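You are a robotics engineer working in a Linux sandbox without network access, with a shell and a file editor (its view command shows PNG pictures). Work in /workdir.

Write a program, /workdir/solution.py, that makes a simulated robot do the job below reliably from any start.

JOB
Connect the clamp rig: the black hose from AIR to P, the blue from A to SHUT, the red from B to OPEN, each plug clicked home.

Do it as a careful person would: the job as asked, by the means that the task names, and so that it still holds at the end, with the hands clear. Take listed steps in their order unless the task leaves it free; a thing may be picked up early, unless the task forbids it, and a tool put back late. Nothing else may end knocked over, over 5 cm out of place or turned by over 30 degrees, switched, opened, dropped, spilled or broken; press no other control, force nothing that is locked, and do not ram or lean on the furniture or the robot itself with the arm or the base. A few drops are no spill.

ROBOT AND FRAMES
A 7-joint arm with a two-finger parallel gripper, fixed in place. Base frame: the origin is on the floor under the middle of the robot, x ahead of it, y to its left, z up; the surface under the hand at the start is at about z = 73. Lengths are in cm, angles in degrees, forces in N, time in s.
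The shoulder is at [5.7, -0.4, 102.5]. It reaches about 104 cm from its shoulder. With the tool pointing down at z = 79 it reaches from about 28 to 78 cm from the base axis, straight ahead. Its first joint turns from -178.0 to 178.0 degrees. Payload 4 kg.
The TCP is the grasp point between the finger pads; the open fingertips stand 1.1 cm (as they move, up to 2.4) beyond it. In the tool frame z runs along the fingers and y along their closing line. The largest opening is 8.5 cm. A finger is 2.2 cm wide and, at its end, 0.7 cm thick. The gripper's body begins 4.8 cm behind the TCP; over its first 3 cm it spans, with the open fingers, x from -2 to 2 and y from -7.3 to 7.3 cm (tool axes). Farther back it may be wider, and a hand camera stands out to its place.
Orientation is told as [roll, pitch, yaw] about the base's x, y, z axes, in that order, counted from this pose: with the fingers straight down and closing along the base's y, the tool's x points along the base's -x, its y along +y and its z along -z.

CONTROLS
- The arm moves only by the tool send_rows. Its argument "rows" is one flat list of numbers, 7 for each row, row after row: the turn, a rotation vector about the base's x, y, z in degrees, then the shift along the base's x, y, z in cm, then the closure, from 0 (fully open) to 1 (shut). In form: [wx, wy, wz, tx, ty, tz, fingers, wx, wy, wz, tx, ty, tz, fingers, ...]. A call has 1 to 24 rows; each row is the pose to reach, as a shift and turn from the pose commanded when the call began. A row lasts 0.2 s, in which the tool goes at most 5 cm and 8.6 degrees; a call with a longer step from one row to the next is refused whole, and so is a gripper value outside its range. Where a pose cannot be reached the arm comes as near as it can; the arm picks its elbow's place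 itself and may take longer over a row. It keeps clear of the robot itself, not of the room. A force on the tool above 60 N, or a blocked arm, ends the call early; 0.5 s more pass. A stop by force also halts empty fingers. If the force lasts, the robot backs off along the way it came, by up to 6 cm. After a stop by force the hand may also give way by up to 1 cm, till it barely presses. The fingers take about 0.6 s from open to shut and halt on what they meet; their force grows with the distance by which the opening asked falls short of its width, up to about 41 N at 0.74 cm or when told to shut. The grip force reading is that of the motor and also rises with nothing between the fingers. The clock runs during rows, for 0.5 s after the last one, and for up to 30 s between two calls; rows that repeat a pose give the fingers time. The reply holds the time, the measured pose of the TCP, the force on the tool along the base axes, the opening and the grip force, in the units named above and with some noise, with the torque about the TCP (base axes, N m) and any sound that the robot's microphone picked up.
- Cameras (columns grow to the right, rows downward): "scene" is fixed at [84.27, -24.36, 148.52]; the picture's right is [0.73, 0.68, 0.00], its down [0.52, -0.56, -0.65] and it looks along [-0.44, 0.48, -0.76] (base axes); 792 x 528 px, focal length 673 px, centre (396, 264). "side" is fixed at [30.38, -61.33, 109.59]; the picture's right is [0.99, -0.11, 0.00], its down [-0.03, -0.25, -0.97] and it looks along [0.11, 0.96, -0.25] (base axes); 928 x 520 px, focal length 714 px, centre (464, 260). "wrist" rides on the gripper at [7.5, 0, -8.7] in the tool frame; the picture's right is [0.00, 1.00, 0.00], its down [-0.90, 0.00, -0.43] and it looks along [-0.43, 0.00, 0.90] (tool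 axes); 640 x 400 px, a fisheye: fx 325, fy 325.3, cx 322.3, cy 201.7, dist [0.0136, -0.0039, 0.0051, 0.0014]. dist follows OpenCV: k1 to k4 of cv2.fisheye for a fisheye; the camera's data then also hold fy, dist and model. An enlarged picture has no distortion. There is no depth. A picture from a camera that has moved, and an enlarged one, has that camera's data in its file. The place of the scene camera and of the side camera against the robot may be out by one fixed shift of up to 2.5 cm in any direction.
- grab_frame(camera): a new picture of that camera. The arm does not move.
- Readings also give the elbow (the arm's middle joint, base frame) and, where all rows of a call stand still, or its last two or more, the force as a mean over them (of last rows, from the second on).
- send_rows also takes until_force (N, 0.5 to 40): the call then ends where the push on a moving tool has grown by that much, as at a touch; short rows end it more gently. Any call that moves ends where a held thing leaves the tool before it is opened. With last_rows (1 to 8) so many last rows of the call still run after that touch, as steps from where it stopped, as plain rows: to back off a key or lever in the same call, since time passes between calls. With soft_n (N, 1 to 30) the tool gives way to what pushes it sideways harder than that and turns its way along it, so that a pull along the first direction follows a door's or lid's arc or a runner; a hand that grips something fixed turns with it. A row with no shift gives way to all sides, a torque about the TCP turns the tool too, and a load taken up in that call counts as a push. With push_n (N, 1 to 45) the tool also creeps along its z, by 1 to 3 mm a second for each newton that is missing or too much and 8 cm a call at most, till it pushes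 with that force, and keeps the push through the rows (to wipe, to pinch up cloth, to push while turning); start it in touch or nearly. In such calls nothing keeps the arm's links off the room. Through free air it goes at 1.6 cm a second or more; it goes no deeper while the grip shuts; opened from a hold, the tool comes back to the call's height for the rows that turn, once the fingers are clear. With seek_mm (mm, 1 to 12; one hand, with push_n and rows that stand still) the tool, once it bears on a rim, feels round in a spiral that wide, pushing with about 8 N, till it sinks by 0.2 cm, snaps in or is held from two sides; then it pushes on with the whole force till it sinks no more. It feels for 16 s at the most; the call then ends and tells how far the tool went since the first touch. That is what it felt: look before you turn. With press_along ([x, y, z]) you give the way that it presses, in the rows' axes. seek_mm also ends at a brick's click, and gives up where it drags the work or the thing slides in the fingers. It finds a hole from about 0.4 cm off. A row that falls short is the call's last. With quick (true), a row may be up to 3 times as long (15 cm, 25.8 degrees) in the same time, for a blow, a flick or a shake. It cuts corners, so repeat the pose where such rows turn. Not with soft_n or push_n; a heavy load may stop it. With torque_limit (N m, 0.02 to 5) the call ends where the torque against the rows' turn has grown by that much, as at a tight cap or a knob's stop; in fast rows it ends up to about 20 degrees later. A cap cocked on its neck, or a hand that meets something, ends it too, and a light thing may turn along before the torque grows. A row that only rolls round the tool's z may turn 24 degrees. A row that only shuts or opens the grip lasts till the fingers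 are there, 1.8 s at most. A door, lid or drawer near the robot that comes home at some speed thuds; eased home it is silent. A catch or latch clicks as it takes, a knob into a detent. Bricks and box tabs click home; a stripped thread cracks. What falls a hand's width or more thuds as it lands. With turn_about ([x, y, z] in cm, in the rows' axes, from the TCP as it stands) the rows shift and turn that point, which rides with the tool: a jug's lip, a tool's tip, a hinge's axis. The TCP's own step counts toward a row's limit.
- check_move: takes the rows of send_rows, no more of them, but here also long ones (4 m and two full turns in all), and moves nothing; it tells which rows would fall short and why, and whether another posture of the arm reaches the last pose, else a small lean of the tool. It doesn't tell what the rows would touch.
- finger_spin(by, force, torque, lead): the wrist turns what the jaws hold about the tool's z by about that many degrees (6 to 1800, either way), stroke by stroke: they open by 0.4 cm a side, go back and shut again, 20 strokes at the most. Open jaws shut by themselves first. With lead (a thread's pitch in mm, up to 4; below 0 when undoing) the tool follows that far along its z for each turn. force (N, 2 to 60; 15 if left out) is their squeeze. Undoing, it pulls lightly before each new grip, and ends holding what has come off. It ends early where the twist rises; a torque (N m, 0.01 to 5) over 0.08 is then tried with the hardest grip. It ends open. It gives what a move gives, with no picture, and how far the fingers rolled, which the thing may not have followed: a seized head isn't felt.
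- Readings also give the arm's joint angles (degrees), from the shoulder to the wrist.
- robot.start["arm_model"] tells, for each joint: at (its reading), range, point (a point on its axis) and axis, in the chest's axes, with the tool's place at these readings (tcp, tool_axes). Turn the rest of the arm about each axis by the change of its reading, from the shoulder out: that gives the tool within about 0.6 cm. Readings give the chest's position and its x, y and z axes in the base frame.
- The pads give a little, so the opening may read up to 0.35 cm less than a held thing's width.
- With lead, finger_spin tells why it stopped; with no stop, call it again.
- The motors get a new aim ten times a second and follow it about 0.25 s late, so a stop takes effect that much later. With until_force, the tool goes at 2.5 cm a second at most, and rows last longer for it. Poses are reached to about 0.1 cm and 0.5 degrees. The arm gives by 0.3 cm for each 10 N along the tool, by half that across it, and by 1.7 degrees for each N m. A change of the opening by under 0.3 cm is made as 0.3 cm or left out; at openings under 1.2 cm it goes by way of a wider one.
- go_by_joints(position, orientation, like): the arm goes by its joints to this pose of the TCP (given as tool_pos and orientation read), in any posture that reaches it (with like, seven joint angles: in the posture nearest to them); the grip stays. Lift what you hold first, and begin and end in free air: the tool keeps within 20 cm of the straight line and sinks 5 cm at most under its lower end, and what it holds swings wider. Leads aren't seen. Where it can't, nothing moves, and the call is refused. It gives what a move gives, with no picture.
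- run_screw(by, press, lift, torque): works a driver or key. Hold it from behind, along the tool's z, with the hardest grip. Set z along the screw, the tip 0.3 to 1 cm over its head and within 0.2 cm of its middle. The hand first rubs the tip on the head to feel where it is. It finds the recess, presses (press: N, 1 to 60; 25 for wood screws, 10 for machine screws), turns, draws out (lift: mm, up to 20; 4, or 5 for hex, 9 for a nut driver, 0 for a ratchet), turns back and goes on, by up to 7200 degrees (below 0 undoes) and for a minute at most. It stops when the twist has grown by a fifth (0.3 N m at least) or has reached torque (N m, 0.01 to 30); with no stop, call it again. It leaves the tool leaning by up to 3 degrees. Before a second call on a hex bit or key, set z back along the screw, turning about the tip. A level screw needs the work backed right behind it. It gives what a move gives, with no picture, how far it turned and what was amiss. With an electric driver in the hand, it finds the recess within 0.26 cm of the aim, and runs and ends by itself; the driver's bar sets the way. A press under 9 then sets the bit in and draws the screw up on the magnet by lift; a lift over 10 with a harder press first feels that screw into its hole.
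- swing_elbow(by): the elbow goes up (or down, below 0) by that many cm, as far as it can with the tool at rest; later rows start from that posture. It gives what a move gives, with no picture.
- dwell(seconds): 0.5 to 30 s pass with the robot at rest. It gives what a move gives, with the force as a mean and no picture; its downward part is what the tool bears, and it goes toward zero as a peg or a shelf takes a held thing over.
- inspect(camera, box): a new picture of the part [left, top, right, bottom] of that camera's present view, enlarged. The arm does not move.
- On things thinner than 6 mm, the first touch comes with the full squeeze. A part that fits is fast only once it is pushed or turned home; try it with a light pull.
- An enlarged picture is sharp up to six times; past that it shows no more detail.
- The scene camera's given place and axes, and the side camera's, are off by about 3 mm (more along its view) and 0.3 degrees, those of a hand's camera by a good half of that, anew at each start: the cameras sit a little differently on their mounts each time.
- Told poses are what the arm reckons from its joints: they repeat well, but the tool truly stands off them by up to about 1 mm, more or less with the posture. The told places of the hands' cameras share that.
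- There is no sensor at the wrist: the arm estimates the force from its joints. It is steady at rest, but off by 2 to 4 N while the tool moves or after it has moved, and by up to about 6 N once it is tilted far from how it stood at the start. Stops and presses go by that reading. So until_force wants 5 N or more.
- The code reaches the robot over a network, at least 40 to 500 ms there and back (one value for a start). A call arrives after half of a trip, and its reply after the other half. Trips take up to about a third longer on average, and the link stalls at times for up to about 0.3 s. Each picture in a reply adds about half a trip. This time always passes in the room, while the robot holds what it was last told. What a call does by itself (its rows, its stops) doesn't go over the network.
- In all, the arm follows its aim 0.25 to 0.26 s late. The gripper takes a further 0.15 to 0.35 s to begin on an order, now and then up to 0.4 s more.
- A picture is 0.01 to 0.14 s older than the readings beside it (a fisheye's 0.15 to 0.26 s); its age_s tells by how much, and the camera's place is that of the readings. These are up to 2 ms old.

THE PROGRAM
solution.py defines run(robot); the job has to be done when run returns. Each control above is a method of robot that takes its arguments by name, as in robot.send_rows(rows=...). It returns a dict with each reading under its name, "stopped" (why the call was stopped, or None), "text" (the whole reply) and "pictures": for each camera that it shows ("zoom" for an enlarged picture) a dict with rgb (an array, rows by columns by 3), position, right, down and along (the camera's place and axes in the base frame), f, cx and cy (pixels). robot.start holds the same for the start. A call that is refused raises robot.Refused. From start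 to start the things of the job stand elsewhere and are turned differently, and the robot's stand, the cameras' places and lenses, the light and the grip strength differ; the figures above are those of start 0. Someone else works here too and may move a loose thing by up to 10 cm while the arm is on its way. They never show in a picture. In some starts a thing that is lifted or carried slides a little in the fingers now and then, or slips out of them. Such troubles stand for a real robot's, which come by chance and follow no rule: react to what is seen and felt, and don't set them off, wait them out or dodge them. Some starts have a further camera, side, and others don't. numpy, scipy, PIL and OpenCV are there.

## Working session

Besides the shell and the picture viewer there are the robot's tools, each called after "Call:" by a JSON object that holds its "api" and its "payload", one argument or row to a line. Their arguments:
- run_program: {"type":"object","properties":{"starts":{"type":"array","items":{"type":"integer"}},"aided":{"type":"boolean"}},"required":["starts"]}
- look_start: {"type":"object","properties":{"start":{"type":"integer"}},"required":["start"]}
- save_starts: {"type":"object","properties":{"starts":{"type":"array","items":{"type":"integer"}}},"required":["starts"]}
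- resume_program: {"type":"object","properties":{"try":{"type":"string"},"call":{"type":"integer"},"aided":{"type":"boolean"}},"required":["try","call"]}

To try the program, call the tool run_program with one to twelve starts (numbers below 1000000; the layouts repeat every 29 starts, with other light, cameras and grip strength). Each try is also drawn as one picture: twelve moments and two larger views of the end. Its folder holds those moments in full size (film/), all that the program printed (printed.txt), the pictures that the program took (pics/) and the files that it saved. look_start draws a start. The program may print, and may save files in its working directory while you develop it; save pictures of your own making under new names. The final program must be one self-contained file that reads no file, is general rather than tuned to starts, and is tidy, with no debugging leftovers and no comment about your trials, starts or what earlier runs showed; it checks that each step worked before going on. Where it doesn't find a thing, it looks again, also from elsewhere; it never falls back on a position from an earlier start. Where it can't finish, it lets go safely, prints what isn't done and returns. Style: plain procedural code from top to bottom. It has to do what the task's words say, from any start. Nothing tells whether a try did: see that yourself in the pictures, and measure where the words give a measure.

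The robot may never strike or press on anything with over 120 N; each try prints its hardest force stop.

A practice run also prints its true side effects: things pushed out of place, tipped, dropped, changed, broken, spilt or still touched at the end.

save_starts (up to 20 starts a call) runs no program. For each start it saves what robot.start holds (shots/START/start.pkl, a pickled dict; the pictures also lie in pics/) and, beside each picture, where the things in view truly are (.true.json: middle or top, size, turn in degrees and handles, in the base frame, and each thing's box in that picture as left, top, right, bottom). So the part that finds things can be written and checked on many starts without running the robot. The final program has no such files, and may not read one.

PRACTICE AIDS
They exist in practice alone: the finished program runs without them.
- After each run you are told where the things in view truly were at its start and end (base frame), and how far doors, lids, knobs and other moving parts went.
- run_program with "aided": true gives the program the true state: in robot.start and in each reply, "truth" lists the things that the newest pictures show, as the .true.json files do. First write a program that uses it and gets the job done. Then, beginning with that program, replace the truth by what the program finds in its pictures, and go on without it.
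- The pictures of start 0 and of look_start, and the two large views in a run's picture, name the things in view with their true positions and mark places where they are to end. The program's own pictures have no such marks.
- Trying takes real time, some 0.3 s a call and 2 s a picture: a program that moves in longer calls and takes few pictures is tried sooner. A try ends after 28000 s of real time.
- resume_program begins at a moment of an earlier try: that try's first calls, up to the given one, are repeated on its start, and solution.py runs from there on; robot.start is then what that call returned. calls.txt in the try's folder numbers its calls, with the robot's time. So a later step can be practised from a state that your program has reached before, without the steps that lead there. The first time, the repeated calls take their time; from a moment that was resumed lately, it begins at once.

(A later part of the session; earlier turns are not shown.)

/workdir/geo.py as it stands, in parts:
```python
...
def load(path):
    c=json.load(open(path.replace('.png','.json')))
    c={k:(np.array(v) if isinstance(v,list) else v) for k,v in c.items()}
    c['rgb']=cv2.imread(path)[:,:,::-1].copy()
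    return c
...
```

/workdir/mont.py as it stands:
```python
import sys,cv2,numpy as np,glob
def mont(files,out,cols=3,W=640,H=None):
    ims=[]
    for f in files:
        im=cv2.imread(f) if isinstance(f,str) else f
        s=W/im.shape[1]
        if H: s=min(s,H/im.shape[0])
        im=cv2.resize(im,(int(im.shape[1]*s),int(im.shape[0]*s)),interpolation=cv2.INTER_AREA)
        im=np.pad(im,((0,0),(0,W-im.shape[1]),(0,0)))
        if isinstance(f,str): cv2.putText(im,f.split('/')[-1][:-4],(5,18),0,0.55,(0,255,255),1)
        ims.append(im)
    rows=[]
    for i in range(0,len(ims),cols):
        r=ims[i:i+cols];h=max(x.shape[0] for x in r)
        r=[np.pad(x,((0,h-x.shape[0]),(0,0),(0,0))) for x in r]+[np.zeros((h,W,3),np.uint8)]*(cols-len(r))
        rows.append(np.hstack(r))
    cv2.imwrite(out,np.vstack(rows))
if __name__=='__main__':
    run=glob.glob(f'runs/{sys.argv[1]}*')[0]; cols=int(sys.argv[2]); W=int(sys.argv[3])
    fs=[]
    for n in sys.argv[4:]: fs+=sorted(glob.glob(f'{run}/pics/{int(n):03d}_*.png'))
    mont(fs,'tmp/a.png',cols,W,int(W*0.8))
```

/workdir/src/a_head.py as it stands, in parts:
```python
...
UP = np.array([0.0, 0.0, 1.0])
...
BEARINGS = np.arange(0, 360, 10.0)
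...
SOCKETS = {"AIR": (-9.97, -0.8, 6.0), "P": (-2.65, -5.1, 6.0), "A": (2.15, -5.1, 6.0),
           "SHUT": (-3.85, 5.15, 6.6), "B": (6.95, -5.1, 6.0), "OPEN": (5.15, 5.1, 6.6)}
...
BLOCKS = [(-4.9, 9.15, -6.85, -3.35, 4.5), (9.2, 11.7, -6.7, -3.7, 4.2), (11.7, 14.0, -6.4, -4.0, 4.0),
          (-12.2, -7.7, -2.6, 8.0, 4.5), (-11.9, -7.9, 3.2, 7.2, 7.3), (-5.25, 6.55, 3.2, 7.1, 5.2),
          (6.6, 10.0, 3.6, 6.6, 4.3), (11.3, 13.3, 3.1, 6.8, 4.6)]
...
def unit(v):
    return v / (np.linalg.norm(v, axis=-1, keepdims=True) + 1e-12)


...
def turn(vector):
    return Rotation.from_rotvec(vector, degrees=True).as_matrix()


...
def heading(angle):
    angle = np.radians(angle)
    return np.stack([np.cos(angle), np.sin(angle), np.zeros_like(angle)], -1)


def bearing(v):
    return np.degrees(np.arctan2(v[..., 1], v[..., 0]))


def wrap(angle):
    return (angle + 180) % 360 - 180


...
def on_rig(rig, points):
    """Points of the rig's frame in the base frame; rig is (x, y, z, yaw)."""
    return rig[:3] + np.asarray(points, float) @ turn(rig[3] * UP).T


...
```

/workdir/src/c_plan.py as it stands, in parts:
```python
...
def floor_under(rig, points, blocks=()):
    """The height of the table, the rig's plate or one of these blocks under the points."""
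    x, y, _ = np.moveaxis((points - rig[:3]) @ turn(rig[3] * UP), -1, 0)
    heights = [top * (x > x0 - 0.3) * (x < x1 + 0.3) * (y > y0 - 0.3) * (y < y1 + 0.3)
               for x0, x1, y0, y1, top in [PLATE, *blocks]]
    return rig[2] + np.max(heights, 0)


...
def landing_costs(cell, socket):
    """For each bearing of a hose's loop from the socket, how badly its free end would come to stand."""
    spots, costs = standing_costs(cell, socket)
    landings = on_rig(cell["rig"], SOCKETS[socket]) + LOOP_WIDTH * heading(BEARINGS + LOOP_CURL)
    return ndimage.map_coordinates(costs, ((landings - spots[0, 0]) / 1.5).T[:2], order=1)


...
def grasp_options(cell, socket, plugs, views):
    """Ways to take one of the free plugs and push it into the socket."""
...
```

Call:
{"api": "run_program", "payload": {
  "starts": [1,15],
  "aided": true
}}

```text
start 1: the program ran to its end; ended at 531 s after 286 calls; force stops 0; side effects: none; picture: runs/014_start1/film.png
truly, at the start (base frame, cm): black hose middle [42.2, 30.7, 73.5]; black plug middle [43.8, 41.2, 73.9], turned -8.0 degrees; black plug middle [47.9, 39.6, 73.7], turned -20.0 degrees; blue hose middle [40.8, 45.2, 73.5]; blue plug middle [35.2, 36.0, 73.9], turned 149.0 degrees; blue plug middle [32.1, 39.0, 73.7], turned 137.0 degrees; red hose middle [34.3, 51.3, 73.5]; red plug middle [29.8, 41.6, 73.9], turned 156.0 degrees; red plug middle [26.4, 44.2, 73.7], turned 144.0 degrees; clamp rig middle [63.4, 17.7, 76.6], turned -68.0 degrees
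truly, at the end (base frame, cm): black hose middle [57.7, 25.4, 87.2]; black plug middle [53.4, 28.3, 75.4], turned -161.0 degrees; black plug middle [57.7, 18.4, 80.4], turned -173.0 degrees; blue hose middle [61.9, 20.4, 88.3]; blue plug middle [59.6, 13.9, 80.1], turned 108.0 degrees; blue plug middle [66.6, 23.4, 80.7], turned -7.0 degrees; red hose middle [65.9, 13.8, 89.7]; red plug middle [61.4, 9.4, 80.1], turned 138.0 degrees; red plug middle [70.1, 15.1, 80.7], turned -29.0 degrees; clamp rig middle [63.4, 17.7, 76.6], turned -68.0 degrees
2, 26.9, -21.7, 61.7, 9.7, 92.9, 172.6] [ 60.  20.   0.  80.   0.  80. 175.]
[206 p56 386s] CHECK would fall short: row 1, 2, 3 (row 1: joint 7 at its end (1 is at the shoulder); short by 4.2 cm and 6.0 degrees; another posture of the arm reaches the last pose)
[217 p57 418s] take True cost 6.4 [-0.29  0.    1.94] a63.0 s0.0 side[-0.1  0.1  1. ] L-33 w359 spin19 arc0 near [5.16] width 1.4 43.8 q[  67   67   19   47  -13  104 -171] | true [29.8, 41.6, 73.9] y156.0 t98
[222 p58 429s]   held [-0.3  -0.08  2.05] a59.2 s-0.5 m9.1 [61.69  9.81 86.66] y-14 t4 | true [61.6, 9.9, 86.8] y138.0 t1
[226 p60 434s]   held [-0.31 -0.08  2.06] a59.4 s-0.2 m8.4 [61.65  9.62 82.33] y163 t0 | true [61.5, 9.7, 82.4] y137.0 t3
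[226 p60 434s]   socket [61.48  9.38 78.93] [-0.06 -0.24 -0.07] loc [ 7.15 -5.25  5.93] m0.52
[233 p60 442s]   push True [2.5, -1.2, -0.5] [(0.38, 6.4), (0.61, 7.5), (0.7, 11.4), (0.8, 14.1), (1.22, 12.0), (1.21, 7.3)] [0.9, -1.2, 7.3] q[ -8  62  22  87 -78  85 -30]
[236 p60 449s] == connect B True cpu 21
[243 p63 460s] check_rig (array([ 63.69,  18.02,  72.24, 292.54]), 0.62) A 4.1 z-0.07 xy0.06; AIR 4.6 z0.13 xy0.03; B 4.5 z-0.10 xy0.04; P 3.2 z0.27 xy0.14; SHUT 4.4 z-0.02 xy0.08;
[244 p63 462s] JOINTS None [39.3, 44.1, 21.2, 48.6, -14.5, 89.2, -13.8] [ 31.  20.   0.  80.   0.  80. -21.]
[250 p66 468s] find red [2.5, 2.81, 2.4, 2.29, 2.38, 2.14, 2.57] 
      [55.94  6.38 75.15] y-67 t10 loc[  7.8 -11.5   2.4] | true [55.8, 6.2, 75.2] y145.0 t9
[259 p67 489s] take True cost 4.5 [-0.45  0.    1.96] a39.0 s0.0 side[ 1.  -0.2 -0. ] L177 w262 spin187 arc183 near [5.21] width 1.4 43.5 q[-35  54 -21  87 -26  58 -40] | true [55.8, 6.2, 75.2] y145.0 t9
[263 p68 499s]   held [-0.4  -0.08  1.65] a39.3 s0.7 m9.9 [70.08 15.4  87.52] y-61 t1 | true [70.2, 15.3, 87.6] y-28.0 t0
[267 p70 504s]   held [-0.4  -0.08  1.65] a39.5 s0.7 m9.9 [70.23 15.19 82.93] y41 t0 | true [70.3, 15.1, 83.0] y-28.0 t0
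[267 p70 504s]   socket [69.99 15.21 79.58] [-0.26  0.   -0.02] loc [5.05 4.86 6.58] m0.70
[275 p70 513s]   push True [-1.3, 0.8, 2.0] [(0.38, 6.9), (0.61, 8.5), (0.66, 11.0), (0.74, 14.0), (0.83, 17.6), (1.24, 15.4), (1.24, 9.7)] [-3.8, 1.0, 9.7] q[ 26  68 -17  48  54  84  60]
[278 p70 518s] HEARD pop
[278 p70 518s] == connect OPEN True cpu 26
[285 p73 529s] check_rig (array([ 63.64,  18.01,  72.27, 292.98]), 0.62) A 3.5 z0.03 xy0.05; AIR 2.5 z0.24 xy0.61; B 4.1 z-0.04 xy0.00; OPEN 4.3 z0.07 xy0.07; P 3.7 z0.56 xy0.12; SHUT 4.6 z0.00 xy0.07;
All six plugs are clicked home.

start 15: the program ran to its end; ended at 679 s after 367 calls; force stops 0; side effects: none; picture: runs/014_start15/film.png
truly, at the start (base frame, cm): black hose middle [32.5, 10.2, 73.5]; black plug middle [40.8, 16.9, 73.9], turned -50.0 degrees; black plug middle [42.8, 13.0, 73.7], turned -63.0 degrees; blue hose middle [50.7, 23.0, 73.5]; blue plug middle [40.3, 20.6, 73.9], turned 104.0 degrees; blue plug middle [40.2, 24.8, 73.7], turned 92.0 degrees; red hose middle [50.2, 33.7, 73.5]; red plug middle [40.6, 28.9, 73.9], turned 118.0 degrees; red plug middle [39.6, 33.1, 73.7], turned 105.0 degrees; clamp rig middle [50.3, -10.2, 76.6], turned -66.0 degrees
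truly, at the end (base frame, cm): black hose middle [44.4, -6.0, 90.4]; black plug middle [44.6, -9.7, 80.1], turned 51.0 degrees; black plug middle [45.5, -1.4, 80.1], turned -15.0 degrees; blue hose middle [49.1, -7.6, 88.9]; blue plug middle [46.5, -14.1, 80.1], turned 128.0 degrees; blue plug middle [53.4, -4.5, 80.7], turned -30.0 degrees; red hose middle [52.7, -14.1, 89.4]; red plug middle [48.5, -18.5, 80.1], turned 119.0 degrees; red plug middle [57.0, -12.8, 80.7], turned -55.0 degrees; clamp rig middle [50.3, -10.2, 76.6], turned -66.0 degrees
.33, 293.96]), 0.63) A 4.4 z0.07 xy0.05; AIR 4.1 z0.28 xy0.07; P 4.2 z0.01 xy0.08; SHUT 4.4 z-0.00 xy0.02;
[283 p89 492s] wall (87, 55.8)
[290 p92 502s] find red [4.98, 2.8, 2.89, 3.1, 3.55, 2.13, 1.82] 
      [39.62 33.21 73.64] y105 t90 loc[-43.8   7.9   0.6] | true [39.6, 33.1, 73.7] y105.0 t90 
      [40.64 29.   73.89] y113 t100 loc[-39.6   7.1   0.8] | true [40.6, 28.9, 73.9] y118.0 t98
[301 p93 543s] take True cost 6.3 [-0.53  0.    2.16] a63.0 s0.0 side[0.  0.2 1. ] L-54 w17 spin37 arc0 near [4.49] width 1.36 34.0 q[ 31  61  -8  59  -2  96 166] | true [40.6, 28.9, 73.9] y118.0 t98
[306 p94 570s]   held [-0.45 -0.2   2.15] a59.2 s-0.7 m8.5 [ 48.74 -18.56  86.69] y-43 t4 | true [48.5, -18.5, 86.7] y118.0 t2
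[310 p96 576s]   held [-0.46 -0.19  2.16] a59.2 s-0.6 m7.7 [ 48.57 -18.47  82.3 ] y113 t0 | true [48.4, -18.4, 82.3] y118.0 t2
[310 p96 576s]   socket [ 48.7  -18.58  79.04] [ 0.1  -0.16  0.04] loc [ 7.13 -5.08  6.04] m0.64
[316 p96 584s]   push True [1.9, -1.1, -1.4] [(0.58, 3.3), (0.68, 7.7), (0.78, 11.4), (1.22, 8.3), (1.22, 3.0)] [-0.6, -1.8, 3.0] q[-48  60  16  91 -61  85 -22]
[319 p96 590s] == connect B True cpu 34
[326 p99 602s] check_rig (array([ 50.4 , -10.06,  72.27, 294.28]), 0.61) A 4.4 z0.03 xy0.05; AIR 4.1 z0.24 xy0.05; B 4.4 z0.03 xy0.02; P 4.2 z-0.01 xy0.08; SHUT 4.3 z-0.04 xy0.05;
[333 p102 612s] find red [4.82, 2.17, 2.5, 2.29, 2.24, 2.62, 2.05] 
      [ 42.48 -18.88  75.2 ] y-115 t12 loc[  4.8 -10.9   2.4] | true [42.3, -18.9, 75.2] y115.0 t11
[342 p103 634s] take True cost 1.0 [-0.45  0.    1.96] a39.0 s0.0 side[ 0.3 -1.  -0.1] L116 w286 spin186 arc210 near [4.92] width 1.4 33.4 q[-100   52  -42  125  -38   22  -30] | true [42.3, -18.9, 75.2] y115.0 t11
[346 p104 646s]   held [-0.4  -0.2   1.87] a40.0 s1.0 m9.4 [ 57.24 -12.45  87.34] y-96 t1 | true [57.3, -12.6, 87.3] y-55.0 t1
[350 p106 651s]   held [-0.39 -0.2   1.87] a40.3 s0.9 m8.9 [ 57.34 -12.72  82.95] y-20 t0 | true [57.4, -12.9, 82.9] y-55.0 t1
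[350 p106 651s]   socket [ 56.93 -12.71  79.61] [-0.26 -0.08  0.01] loc [5.12 4.83 6.61] m0.69
[356 p106 660s]   push True [-0.1, -0.5, 0.8] [(0.56, 5.4), (0.61, 8.4), (0.67, 11.8), (1.16, 11.1), (1.16, 5.2)] [0.3, 0.6, 5.2] q[ -4  66 -20  54  43  97  32]
[359 p106 665s] == connect OPEN True cpu 39
[366 p109 676s] check_rig (array([ 50.42, -10.06,  72.23, 294.1 ]), 0.59) A 3.9 z0.03 xy0.05; AIR 4.2 z0.28 xy0.10; B 4.4 z0.04 xy0.01; OPEN 4.5 z0.05 xy0.05; P 3.7 z-0.00 xy0.09; SHUT 4.0 z0.01 xy0.01;
All six plugs are clicked home.
```

```bash
cd /workdir; cut -c1-250 runs/014_start1/printed.txt | grep -v "held\|socket" ; sed -n 274,280p runs/014_start1/calls.txt; ls runs/014_start1/film
```

```text
[8 p4 13s] fit_rig [ 63.57  18.    73.31 292.63] [([63.4, 17.7, 76.6], -68.0)]
[8 p4 13s] check_rig (array([ 63.58,  17.99,  72.7 , 292.37]), 0.69)
[15 p7 20s] wall (135, 32.6)
[22 p10 28s] find black [4.03, 2.5, 2.42, 2.55, 2.52, 2.67, 2.68] 
      [48.03 39.88 73.71] y-21 t91 loc[-26.   -6.1   0.7] | true [47.9, 39.6, 73.7] y-20.0 t90 
      [43.97 41.47 73.92] y-12 t101 loc[-29.   -9.2   0.9] | true [43.8, 41.2, 73.9] y-8.0 t98
[33 p11 57s] take True cost 2.7 [-0.45  0.    1.96] a39.0 s0.0 side[ 0.2 -0.1  1. ] L-3 w149 spin-148 arc0 near [3.81] width 1.37 44.4 q[-22  88 -70 124 -18 -26 108] | true [43.8, 41.2, 73.9] y-8.0 t98
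[49 p14 86s]   push True [2.1, 0.3, -1.8] [(0.48, 5.5), (0.71, 6.5), (0.8, 9.7), (0.86, 12.8), (1.33, 10.5), (1.33, 5.9)] [-1.9, 1.0, 5.9] q[ 11  57   8  71 -45  70 -54]
[52 p14 91s] == connect AIR True cpu 5
[59 p17 101s] check_rig (array([ 63.61,  17.98,  72.38, 292.19]), 0.68) AIR 4.7 z-0.01 xy0.11;
[66 p20 108s] find black [3.01, 2.79, 2.1, 2.08, 2.34, 1.8, 2.73] 
      [56.61 23.75 76.3 ] y-33 t17 loc[-7.9 -4.3  3.5] | true [56.5, 23.5, 76.4] y166.0 t16
[75 p21 131s] take True cost 3.8 [-0.47  0.    1.93] a33.0 s0.0 side[-0.4 -0.9 -0.2] L-93 w32 spin26 arc29 near [4.54] width 1.4 43.1 q[ 59  41  34 137   8 -35 126] | true [56.5, 23.5, 76.4] y166.0 t16
[88 p24 149s]   push True [0.4, -0.9, -1.1] [(0.59, 5.0), (0.65, 8.5), (0.73, 12.1), (1.2, 10.9), (1.19, 4.9)] [-2.0, -0.9, 4.9] q[ 28  36  13 122  35 -13 144]
[91 p24 155s] == connect P True cpu 7
[98 p27 170s] check_rig (array([ 63.63,  18.01,  72.33, 292.19]), 0.65) AIR 4.7 z0.10 xy0.05; P 4.2 z0.00 xy0.09;
[105 p30 176s] wall (135, 32.8)
[112 p33 184s] find blue [5.33, 5.33, 2.96, 2.68, 1.95, 3.99, 3.75] 
      [32.26 39.28 73.71] y137 t89 loc[-31.8 -20.5   0.7] | true [32.1, 39.0, 73.7] y137.0 t90 
      [35.33 36.26 73.92] y144 t99 loc[-27.9 -18.8   0.9] | true [35.2, 36.0, 73.9] y150.0 t98
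[123 p34 227s] take True cost 5.8 [-0.53  0.    2.16] a63.0 s0.0 side[-0.1  0.1  1. ] L-63 w357 spin-4 arc0 near [5.2] width 1.4 43.4 q[  59   64   18   53  -11  101 -170] | true [35.2, 36.0, 73.9] y150.0 t98
[139 p37 267s]   push True [0.9, -2.0, -0.4] [(0.56, 3.5), (0.68, 8.2), (0.77, 11.5), (0.83, 14.6), (1.25, 12.2), (1.24, 7.5)] [1.5, -1.4, 7.5] q[-60  98 -80 121 129  27 150]
[142 p37 273s] == connect A True cpu 12
[149 p40 288s] check_rig (array([ 63.67,  18.03,  72.26, 292.28]), 0.64) A 4.6 z-0.06 xy0.07; AIR 4.9 z-0.05 xy0.06; P 4.0 z0.04 xy0.10;
[150 p40 289s] JOINTS None [45.5, 42.8, 22.9, 51.4, -15.4, 88.1, -13.2] [ 36.  20.   0.  80.   0.  80. -22.]
[156 p43 295s] find blue [2.69, 2.6, 2.44, 2.22, 2.6, 2.53, 2.61] 
      [53.75 15.26 75.16] y-109 t8 loc[ -1.3 -10.1   2.4] | true [53.5, 15.1, 75.2] y105.0 t7
[165 p44 318s] take True cost 4.7 [-0.45  0.    1.96] a39.0 s0.0 side[ 0.7 -0.7 -0. ] L-153 w303 spin247 arc245 near [5.41] width 1.37 43.7 q[-43  50 -47 122 -34   6 -61] | true [53.5, 15.1, 75.2] y105.0 t7
[180 p47 342s]   push True [-0.2, 0.4, 1.6] [(0.41, 7.2), (0.65, 8.2), (0.7, 10.9), (0.78, 14.1), (1.25, 12.3), (1.24, 8.3)] [-4.1, 0.7, 8.3] q[ 30  58 -20  75  68  66  59]
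[183 p47 347s] == connect SHUT True cpu 15
[190 p50 359s] check_rig (array([ 63.69,  18.01,  72.32, 292.37]), 0.63) A 4.3 z0.03 xy0.07; AIR 4.7 z0.18 xy0.06; P 3.3 z0.40 xy0.19; SHUT 4.5 z0.12 xy0.05;
[197 p53 365s] wall (136, 31.8)
[204 p56 374s] find red [5.13, 2.99, 2.84, 2.46, 3.79, 3.22, 1.83] 
      [26.61 44.48 73.75] y144 t89 loc[-38.8 -23.7   0.7] | true [26.4, 44.2, 73.7] y144.0 t90 
      [30.   41.86 73.96] y151 t99 loc[-35.1 -21.6   0.9] | true [29.8, 41.6, 73.9] y156.0 t98
[205 p56 386s] JOINTS None [48.2, 26.9, -21.7, 61.7, 9.7, 92.9, 172.6] [ 60.  20.   0.  80.   0.  80. 175.]
[206 p56 386s] CHECK would fall short: row 1, 2, 3 (row 1: joint 7 at its end (1 is at the shoulder); short by 4.2 cm and 6.0 degrees; another posture of the arm reaches the last pose)
[217 p57 418s] take True cost 6.4 [-0.29  0.    1.94] a63.0 s0.0 side[-0.1  0.1  1. ] L-33 w359 spin19 arc0 near [5.16] width 1.4 43.8 q[  67   67   19   47  -13  104 -171] | true [29.8, 41.6, 73.9] y156.0 t98
[233 p60 442s]   push True [2.5, -1.2, -0.5] [(0.38, 6.4), (0.61, 7.5), (0.7, 11.4), (0.8, 14.1), (1.22, 12.0), (1.21, 7.3)] [0.9, -1.2, 7.3] q[ -8  62  22  87 -78  85 -30]
[236 p60 449s] == connect B True cpu 21
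[243 p63 460s] check_rig (array([ 63.69,  18.02,  72.24, 292.54]), 0.62) A 4.1 z-0.07 xy0.06; AIR 4.6 z0.13 xy0.03; B 4.5 z-0.10 xy0.04; P 3.2 z0.27 xy0.14; SHUT 4.4 z-0.02 xy0.08;
[244 p63 462s] JOINTS None [39.3, 44.1, 21.2, 48.6, -14.5, 89.2, -13.8] [ 31.  20.   0.  80.   0.  80. -21.]
[250 p66 468s] find red [2.5, 2.81, 2.4, 2.29, 2.38, 2.14, 2.57] 
      [55.94  6.38 75.15] y-67 t10 loc[  7.8 -11.5   2.4] | true [55.8, 6.2, 75.2] y145.0 t9
[259 p67 489s] take True cost 4.5 [-0.45  0.    1.96] a39.0 s0.0 side[ 1.  -0.2 -0. ] L177 w262 spin187 arc183 near [5.21] width 1.4 43.5 q[-35  54 -21  87 -26  58 -40] | true [55.8, 6.2, 75.2] y145.0 t9
[275 p70 513s]   push True [-1.3, 0.8, 2.0] [(0.38, 6.9), (0.61, 8.5), (0.66, 11.0), (0.74, 14.0), (0.83, 17.6), (1.24, 15.4), (1.24, 9.7)] [-3.8, 1.0, 9.7] q[ 26  68 -17  48  54  84  60]
[278 p70 518s] HEARD pop
[278 p70 518s] == connect OPEN True cpu 26
[285 p73 529s] check_rig (array([ 63.64,  18.01,  72.27, 292.98]), 0.62) A 3.5 z0.03 xy0.05; AIR 2.5 z0.24 xy0.61; B 4.1 z-0.04 xy0.00; OPEN 4.3 z0.07 xy0.07; P 3.7 z0.56 xy0.12; SHUT 4.6 z0.00 xy0.07;
All six plugs are clicked home.
274 511.8 s send_rows
275 512.8 s send_rows
276 514.8 s send_rows
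277 516.2 s send_rows
278 518.0 s send_rows
279 522.9 s go_by_joints
280 524.7 s send_rows
00_0s.png
01_20s.png
02_49s.png
03_76s.png
04_101s.png
05_135s.png
06_164s.png
07_215s.png
08_282s.png
09_359s.png
10_454s.png
11_531s.png
```

View /workdir/runs/014_start1/film.png

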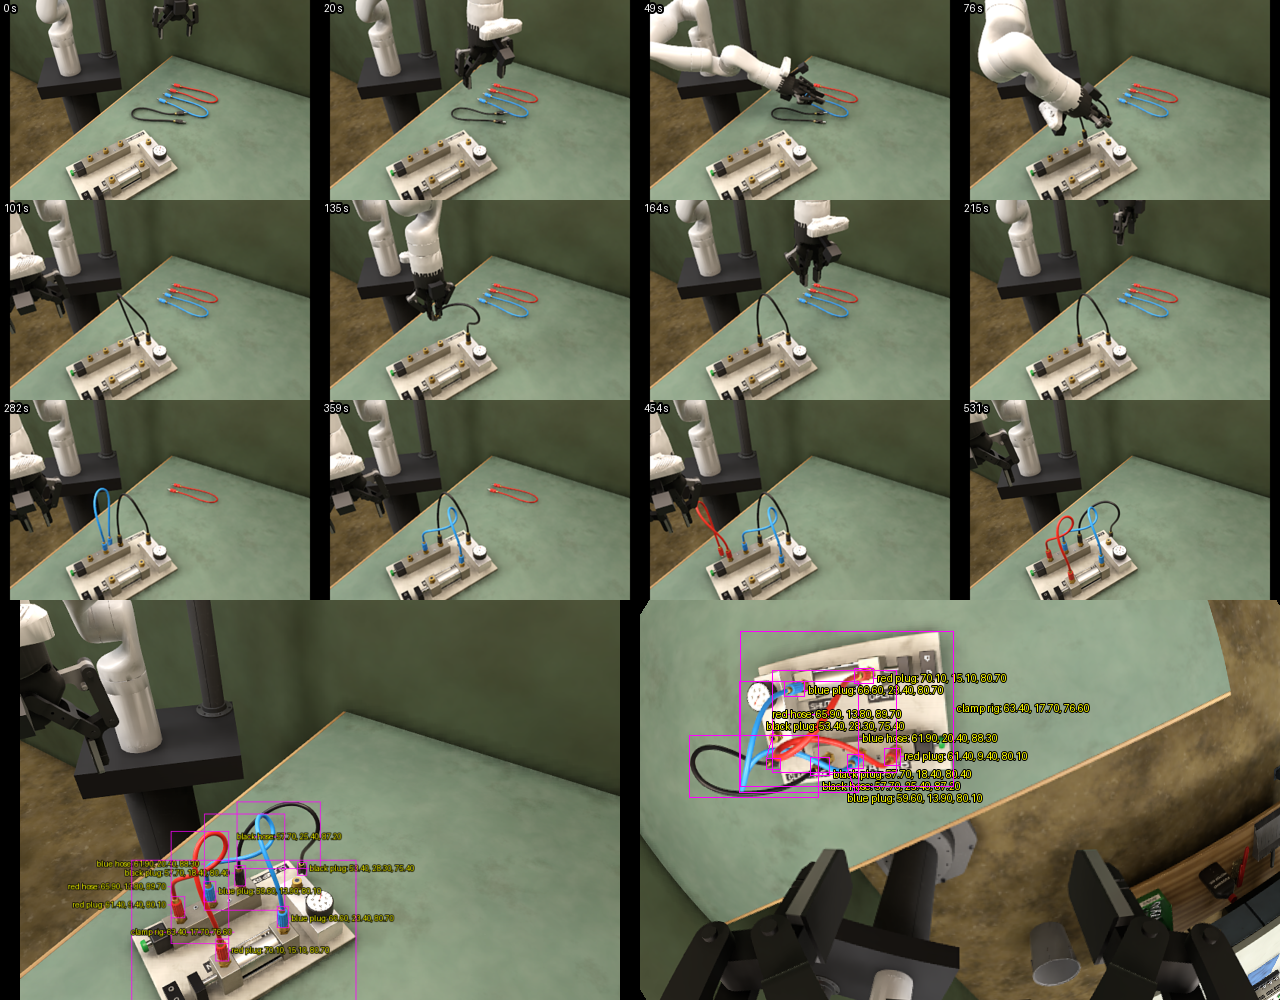

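```bash
cd /workdir; cat > t19.py <<'E'
from dev import *
import dev
L=pickle.load(open('tmp/layouts.pkl','rb'))
dev.footprint_cost=lambda v,p:0
for s in (0,1,8):
    rig,pl=L[s]; rig[2]=73
    for a,b,seated in (('A','SHUT',{'AIR','P'}),('B','OPEN',{'AIR','P','A','SHUT'})):
        cell={'rig':rig,'seated':set(seated),'wall':(UP,np.inf)}
        lc=landing_costs(cell,a); cell['seated'].add(a); print('layout',s,a)
        for d in range(-120,150,15):
            U=heading(d+rig[3]); spot=on_rig(rig,SOCKETS[a])+6.9*U; spot[2]=floor_under(rig,spot,BLOCKS)+2.45
            q=[(spot,unit(-UP-0.15*U))]; o=grasp_options(cell,b,q,[]); l=(spot-rig[:3])@turn(rig[3]*UP)
            txt='none'
            if o:
                o=min(o,key=lambda o:o['cost']); h=o['hold']
                txt=f"{o['cost']:.1f} a{np.degrees(np.arctan2(h[1][0],h[1][2])):.0f} g{wrap(bearing(o['side'])-rig[3]):.0f} L{wrap(o['lean']-rig[3]):.0f} s{o['spin']:.0f}/{o['arc']:.0f}"
            print('  ',d,l.round(1),f"land {np.interp(d+rig[3]-16,BEARINGS,lc,period=360):.1f}",txt)
E
python3 t19.py
```

```text
layout 0 A
   -120 [ -1.3 -11.1   2.5] land 0.6 8.2 a33 g-154 L-44 s111/240
   -105 [  0.4 -11.8   2.5] land 0.4 4.3 a33 g-4 L156 s157/225
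   -90 [  2.2 -12.    2.5] land 0.6 3.2 a33 g-4 L156 s157/210
   -75 [  3.9 -11.8   2.5] land 0.8 3.0 a33 g-4 L156 s157/195
   -60 [  5.6 -11.1   2.5] land 1.5 3.7 a33 g-14 L156 s168/180
   -45 [  7.  -10.    2.5] land 3.1 4.2 a33 g-24 L156 s179/165
   -30 [ 8.1 -8.6  3.5] land 5.5 none
   -15 [ 8.8 -6.9  7. ] land 6.0 1.9 a33 g6 L156 s149/135
   0 [ 9.1 -5.1  7. ] land 5.1 1.9 a33 g-14 L46 s61/120
   15 [ 8.8 -3.3  7. ] land 4.2 1.4 a33 g86 L156 s67/105
   30 [ 8.1 -1.7  3.5] land 2.5 2.9 a33 g86 L156 s67/90
   45 [ 7.  -0.2  3.5] land 2.3 4.9 a27 g-4 L66 s72/75
   60 [5.6 0.9 3.5] land 3.3 2.8 a33 g-44 L46 s93/60
   75 [3.9 1.6 3.5] land 4.4 6.2 a39 g-43 L16 s62/45
   90 [2.2 1.8 3.5] land 5.8 8.5 a33 g-94 L46 s140/30
   105 [0.4 1.6 3.5] land 6.1 7.5 a27 g-94 L156 s-111/15
   120 [-1.3  0.9  3.5] land 5.4 9.1 a27 g-94 L156 s-112/0
   135 [-2.7 -0.2  3.5] land 4.9 none
layout 0 B
   -120 [  3.5 -11.1   2.5] land 1.3 7.3 a45 g-14 L36 s47/220
   -105 [  5.2 -11.8   2.5] land 0.8 5.2 a33 g-14 L46 s57/205
   -90 [  7.  -12.    2.5] land 0.8 3.9 a33 g-4 L46 s47/190
   -75 [  8.7 -11.8   2.5] land 1.0 3.3 a33 g-4 L46 s47/175
   -60 [ 10.4 -11.1   2.5] land 1.4 2.4 a39 g-14 L36 s48/160
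   -45 [ 11.8 -10.    2.5] land 2.3 2.3 a33 g-14 L46 s59/145
   -30 [12.9 -8.6  3.5] land 3.7 4.8 a33 g-44 L46 s91/130
   -15 [13.6 -6.9  3.5] land 3.5 4.0 a39 g-34 L36 s71/115
   0 [13.8 -5.1  6.5] land 3.0 1.2 a33 g-4 L46 s50/100
   15 [13.6 -3.3  3.5] land 2.6 3.6 a33 g56 L46 s-12/85
   30 [12.9 -1.7  3.5] land 1.8 2.4 a33 g86 L46 s-43/70
   45 [11.8 -0.2  3.5] land 1.9 2.4 a33 g-14 L46 s62/55
   60 [10.4  0.9  3.5] land 2.8 2.8 a39 g-53 L-4 s52/40
   75 [8.7 1.6 3.5] land 4.4 8.1 a27 g-94 L36 s130/25
   90 [7.  1.8 3.5] land 6.0 8.4 a27 g-84 L36 s120/10
   105 [5.2 1.6 3.5] land 6.2 8.5 a27 g-94 L116 s-151/-5
   120 [3.5 0.9 3.5] land 5.6 9.4 a21 g-94 L-134 s-42/-20
   135 [ 2.1 -0.2  3.5] land 5.7 none
layout 1 A
   -120 [ -1.3 -11.1   2.5] land 0.1 4.6 a39 g-32 L-152 s237/240
   -105 [  0.4 -11.8   2.5] land 0.0 4.6 a39 g-22 L-152 s227/225
   -90 [  2.2 -12.    2.5] land 0.0 4.7 a39 g-22 L-152 s227/210
   -75 [  3.9 -11.8   2.5] land 0.0 4.8 a39 g-22 L-172 s208/195
   -60 [  5.6 -11.1   2.5] land 0.0 5.0 a39 g-32 L-172 s219/180
   -45 [  7.  -10.    2.5] land 0.2 5.4 a39 g-72 L-2 s72/165
   -30 [ 8.1 -8.5  3.5] land 1.3 5.0 a45 g-72 L-2 s72/150
   -15 [ 8.8 -6.9  7. ] land 3.5 4.5 a39 g-92 L-2 s93/135
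   0 [ 9.  -5.1  7. ] land 4.7 5.2 a51 g-52 L-2 s52/120
   15 [ 8.8 -3.3  7. ] land 4.7 5.7 a45 g-22 L-2 s22/105
   30 [ 8.1 -1.6  3.5] land 3.8 none
   45 [ 7.  -0.2  3.5] land 3.0 9.3 a27 g-72 L-12 s62/75
   60 [5.6 0.9 3.5] land 3.7 6.2 a39 g-42 L-2 s43/60
   75 [3.9 1.6 3.5] land 5.0 6.9 a45 g-42 L-2 s43/45
   90 [2.1 1.8 3.5] land 5.9 9.2 a27 g-92 L-92 s0/30
   105 [0.4 1.6 3.5] land 6.5 8.8 a27 g-92 L-92 s-1/15
   120 [-1.3  0.9  3.5] land 6.9 9.4 a21 g-83 L-82 s-1/0
   135 [-2.7 -0.2  3.5] land 6.5 none
layout 1 B
   -120 [  3.5 -11.1   2.5] land 0.0 4.4 a39 g-42 L178 s217/220
   -105 [  5.2 -11.8   2.5] land 0.0 4.4 a39 g-22 L178 s197/205
   -90 [  7.  -12.    2.5] land 0.0 4.4 a39 g-12 L178 s187/190
   -75 [  8.7 -11.8   2.5] land 0.0 4.5 a39 g-12 L178 s188/175
   -60 [ 10.4 -11.1   2.5] land 0.0 4.3 a39 g-72 L-12 s61/160
   -45 [ 11.8 -10.    2.5] land 0.2 3.9 a39 g-72 L-12 s62/145
   -30 [12.9 -8.5  3.5] land 1.1 3.2 a45 g-82 L-12 s73/130
   -15 [13.6 -6.9  3.5] land 2.2 5.0 a45 g-62 L-12 s52/115
   0 [13.8 -5.1  6.5] land 3.1 3.0 a51 g-72 L-12 s63/100
   15 [13.6 -3.3  3.5] land 4.0 none
   30 [12.9 -1.7  3.5] land 4.0 none
   45 [11.8 -0.2  3.5] land 3.0 5.0 a51 g-22 L-12 s13/55
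   60 [10.4  0.9  3.5] land 3.4 3.6 a51 g-52 L-12 s43/40
   75 [8.7 1.6 3.5] land 4.7 8.5 a27 g-92 L-2 s91/25
   90 [7.  1.8 3.5] land 5.8 8.9 a27 g-92 L-2 s90/10
   105 [5.2 1.6 3.5] land 6.5 8.7 a27 g-92 L-92 s-1/-5
   120 [3.5 0.9 3.5] land 6.9 9.2 a21 g-93 L-92 s-1/-20
   135 [ 2.1 -0.2  3.5] land 7.0 none
layout 8 A
   -120 [ -1.3 -11.1   2.5] land 2.1 1.9 a45 g-22 L148 s167/240
   -105 [  0.4 -11.8   2.5] land 0.7 1.2 a39 g-22 L148 s167/225
   -90 [  2.2 -12.    2.5] land 0.3 0.9 a39 g-22 L148 s167/210
   -75 [  3.9 -11.8   2.5] land 0.3 0.8 a39 g-32 L148 s178/195
   -60 [  5.6 -11.1   2.5] land 0.7 0.7 a39 g-32 L148 s179/180
   -45 [  7.  -10.    2.5] land 1.5 1.7 a33 g-32 L88 s120/165
   -30 [ 8.1 -8.6  3.5] land 3.1 2.7 a33 g-63 L88 s152/150
   -15 [ 8.8 -6.9  7. ] land 4.4 1.3 a33 g-2 L88 s89/135
   0 [ 9.  -5.1  7. ] land 4.6 1.4 a39 g-2 L148 s150/120
   15 [ 8.8 -3.3  7. ] land 3.4 1.0 a39 g88 L148 s57/105
   30 [ 8.1 -1.7  3.5] land 2.1 2.4 a33 g89 L148 s57/90
   45 [ 7.  -0.2  3.5] land 2.5 3.0 a33 g-2 L88 s92/75
   60 [5.6 0.9 3.5] land 4.1 2.8 a39 g-42 L28 s73/60
   75 [3.9 1.6 3.5] land 5.5 5.1 a45 g-42 L8 s53/45
   90 [2.2 1.8 3.5] land 6.3 8.7 a27 g-92 L28 s120/30
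   105 [0.4 1.6 3.5] land 6.9 9.2 a21 g-92 L-72 s19/15
   120 [-1.3  0.9  3.5] land 6.5 9.8 a21 g-83 L-72 s9/0
   135 [-2.7 -0.2  3.5] land 5.1 none
layout 8 B
   -120 [  3.5 -11.1   2.5] land 1.1 1.5 a39 g-32 L108 s137/220
   -105 [  5.2 -11.8   2.5] land 0.4 1.1 a39 g-32 L108 s137/205
   -90 [  7.  -12.    2.5] land 0.2 0.7 a39 g-42 L108 s148/190
   -75 [  8.7 -11.8   2.5] land 0.2 0.6 a39 g-52 L108 s159/175
   -60 [ 10.4 -11.1   2.5] land 0.4 0.6 a39 g-52 L108 s160/160
   -45 [ 11.8 -10.    2.5] land 0.8 0.6 a39 g-62 L108 s171/145
   -30 [12.9 -8.6  3.5] land 1.8 1.1 a33 g-73 L48 s122/130
   -15 [13.6 -6.9  3.5] land 2.9 2.7 a33 g-62 L48 s112/115
   0 [13.8 -5.1  6.5] land 2.6 0.9 a33 g-2 L88 s90/100
   15 [13.6 -3.3  3.5] land 2.0 2.7 a33 g58 L108 s48/85
   30 [12.9 -1.7  3.5] land 1.5 1.7 a33 g89 L108 s17/70
   45 [11.8 -0.2  3.5] land 1.9 2.3 a39 g-12 L28 s42/55
   60 [10.4  0.9  3.5] land 3.5 2.5 a39 g-52 L-2 s53/40
   75 [8.7 1.6 3.5] land 5.2 7.4 a27 g-92 L28 s121/25
   90 [6.9 1.8 3.5] land 6.1 8.1 a27 g-92 L-2 s90/10
   105 [5.2 1.6 3.5] land 6.8 8.8 a27 g-92 L-2 s89/-5
   120 [3.5 0.9 3.5] land 6.6 9.4 a21 g-93 L-102 s-11/-20
   135 [ 2.1 -0.2  3.5] land 6.0 none
```

```bash
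cd /workdir; cut -c1-230 runs/014_start15/printed.txt | grep -v "held\|socket\|^ " 
```

```text
[8 p4 16s] fit_rig [ 50.44 -10.    73.12 293.98] [([50.3, -10.2, 76.6], -66.0)]
[8 p4 16s] check_rig (array([ 50.4 , -10.  ,  72.62, 293.95]), 0.73)
[15 p7 23s] wall None
[22 p10 32s] find black [1.08, 1.09, 0.84, 1.15, 1.21, 1.2, 0.89]
[22 p10 32s] wall None
[29 p13 43s] find black [1.13, 0.88, 0.91, 1.01, 0.95, 0.95, 1.09]
[29 p13 43s] wall None
[36 p16 53s] find black [0.97, 0.86, 0.9, 0.83, 1.29, 0.98, 0.86]
[36 p16 53s] relocate
[36 p16 53s] == connect AIR False cpu 5
[43 p19 63s] check_rig (array([ 50.4 , -10.02,  72.53, 293.93]), 0.73)
[50 p22 70s] wall (90, 54.0)
[57 p25 79s] find black [4.09, 2.43, 2.4, 2.59, 3.52, 3.28, 2.38] 
[68 p26 107s] take True cost 8.4 [-0.53  0.    2.16] a63.0 s0.0 side[-0.  0.  1.] L176 w171 spin82 arc0 near [4.2] width 1.4 33.3 q[  4  25 -13 140  -2  -8  15] | true [42.8, 13.0, 73.7] y-63.0 t90
[83 p29 132s]   push True [0.4, 0.7, 1.1] [(0.61, 6.1), (0.75, 11.0), (0.88, 15.7), (1.19, 15.4), (1.18, 3.6)] [0.6, 1.6, 3.6] q[ 47  59   5 114  62  66  10]
[86 p29 138s] == connect AIR True cpu 9
[93 p32 152s] check_rig (array([ 50.43, -10.03,  72.49, 293.78]), 0.72) AIR 4.4 z-0.03 xy0.08;
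[100 p35 161s] find black [2.9, 2.69, 2.55, 2.62, 2.09, 2.53, 2.54]
[114 p41 179s] find black [2.6, 2.43, 2.71, 2.43, 1.64, 2.71, 2.36]
[114 p41 179s] wall None
[121 p44 189s] find black [0.88, 1.33, 1.51, 1.29, 0.89, 1.46, 0.8]
[121 p44 189s] wall None
[128 p47 199s] find black [1.0, 0.9, 0.82, 0.96, 0.88, 0.82, 0.85]
[128 p47 199s] relocate
[128 p47 199s] == connect P False cpu 14
[135 p50 210s] check_rig (array([ 50.43, -10.06,  72.5 , 293.84]), 0.72) AIR 4.5 z0.05 xy0.10;
[142 p53 219s] find black [4.39, 2.86, 2.54, 2.06, 2.57, 2.53, 1.73] 
[151 p54 243s] take True cost 1.9 [-0.45  0.    1.96] a39.0 s0.0 side[ 0.3 -1.  -0. ] L-4 w313 spin74 arc49 near [4.22] width 1.36 33.9 q[-69  39 -22 127 -43  39 -54] | true [40.3, -4.9, 76.4] y-13.0 t15
[164 p57 263s]   push True [1.0, -2.3, 1.5] [(0.55, 8.1), (0.66, 12.9), (0.76, 17.2), (1.18, 13.8), (1.17, 5.7)] [0.5, -1.9, 5.7] q[-41  58 -11  78 -18  84 -30]
[167 p57 269s] == connect P True cpu 17
[174 p60 280s] check_rig (array([ 50.44, -10.04,  72.48, 293.82]), 0.71) AIR 4.5 z0.08 xy0.09; P 4.4 z0.02 xy0.08;
[181 p63 287s] wall (92, 53.3)
[188 p66 296s] find blue [5.2, 2.9, 3.04, 3.67, 3.87, 1.98, 1.97] 
[199 p67 335s] take True cost 5.3 [-0.7   0.    2.11] a51.0 s0.0 side[0.  0.2 1. ] L-44 w21 spin61 arc0 near [5.05] width 1.4 33.2 q[ 18  65 -12  61  -3 101 162] | true [40.3, 20.6, 73.9] y104.0 t98
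[214 p70 373s]   push True [1.4, -2.6, 1.1] [(0.56, 6.4), (0.66, 10.1), (0.76, 13.9), (1.2, 12.3), (1.19, 6.4)] [1.2, -4.3, 6.4] q[-40  59  21  93 -58  88 -17]
[217 p70 379s] == connect A True cpu 22
[224 p73 391s] check_rig (array([ 50.46, -10.02,  72.45, 293.85]), 0.69) A 4.6 z0.02 xy0.01; AIR 4.5 z0.08 xy0.06; P 4.1 z-0.01 xy0.07;
[231 p76 400s] find blue [2.6, 2.0, 1.91, 2.28, 1.95, 2.21, 1.98] 
[240 p77 424s] take True cost 0.8 [-0.45  0.    1.96] a39.0 s0.0 side[ 0.4 -0.9 -0. ] L156 w286 spin218 arc250 near [5.23] width 1.4 33.5 q[-79  40 -23 126 -44  35 -28] | true [40.2, -12.4, 75.2] y114.0 t5
[250 p80 446s] STOP stopped in row 6: the force on the tool changed by as much as was asked; the commanded pos [53.57, -3.12, 83.21] [0.0, -2.2, 2.0] [8.2, 48.7, -18.2, 93.6, 54.1, 71.2, 33.9]
[253 p80 448s]   push False [0.9, -1.1, 1.0] [(0.07, 2.0), (0.06, 7.3), (0.07, 12.9), (0.08, 18.5)] [-3.9, -2.1, 18.5] q[  9  49 -18  93  54  72  33]
[266 p83 466s]   push True [-2.2, -2.2, -0.3] [(0.48, 6.1), (0.68, 7.2), (0.81, 11.8), (0.9, 15.7), (1.3, 14.7), (1.29, 6.4)] [-4.6, -0.9, 6.4] q[ 10  50 -17  94  54  70  33]
[269 p83 472s] == connect SHUT True cpu 28
[276 p86 484s] check_rig (array([ 50.4 , -10.07,  72.33, 293.96]), 0.63) A 4.4 z0.07 xy0.05; AIR 4.1 z0.28 xy0.07; P 4.2 z0.01 xy0.08; SHUT 4.4 z-0.00 xy0.02;
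[283 p89 492s] wall (87, 55.8)
[290 p92 502s] find red [4.98, 2.8, 2.89, 3.1, 3.55, 2.13, 1.82] 
[301 p93 543s] take True cost 6.3 [-0.53  0.    2.16] a63.0 s0.0 side[0.  0.2 1. ] L-54 w17 spin37 arc0 near [4.49] width 1.36 34.0 q[ 31  61  -8  59  -2  96 166] | true [40.6, 28.9, 73.9] y118.0 t98
[316 p96 584s]   push True [1.9, -1.1, -1.4] [(0.58, 3.3), (0.68, 7.7), (0.78, 11.4), (1.22, 8.3), (1.22, 3.0)] [-0.6, -1.8, 3.0] q[-48  60  16  91 -61  85 -22]
[319 p96 590s] == connect B True cpu 34
[326 p99 602s] check_rig (array([ 50.4 , -10.06,  72.27, 294.28]), 0.61) A 4.4 z0.03 xy0.05; AIR 4.1 z0.24 xy0.05; B 4.4 z0.03 xy0.02; P 4.2 z-0.01 xy0.08; SHUT 4.3 z-0.04 xy0.05;
[333 p102 612s] find red [4.82, 2.17, 2.5, 2.29, 2.24, 2.62, 2.05] 
[342 p103 634s] take True cost 1.0 [-0.45  0.    1.96] a39.0 s0.0 side[ 0.3 -1.  -0.1] L116 w286 spin186 arc210 near [4.92] width 1.4 33.4 q[-100   52  -42  125  -38   22  -30] | true [42.3, -18.9, 75.2] y115.0 t11
[356 p106 660s]   push True [-0.1, -0.5, 0.8] [(0.56, 5.4), (0.61, 8.4), (0.67, 11.8), (1.16, 11.1), (1.16, 5.2)] [0.3, 0.6, 5.2] q[ -4  66 -20  54  43  97  32]
[359 p106 665s] == connect OPEN True cpu 39
[366 p109 676s] check_rig (array([ 50.42, -10.06,  72.23, 294.1 ]), 0.59) A 3.9 z0.03 xy0.05; AIR 4.2 z0.28 xy0.10; B 4.4 z0.04 xy0.01; OPEN 4.5 z0.05 xy0.05; P 3.7 z-0.00 xy0.09; SHUT 4.0 z0.01 xy0.01;
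All six plugs are clicked home.
```

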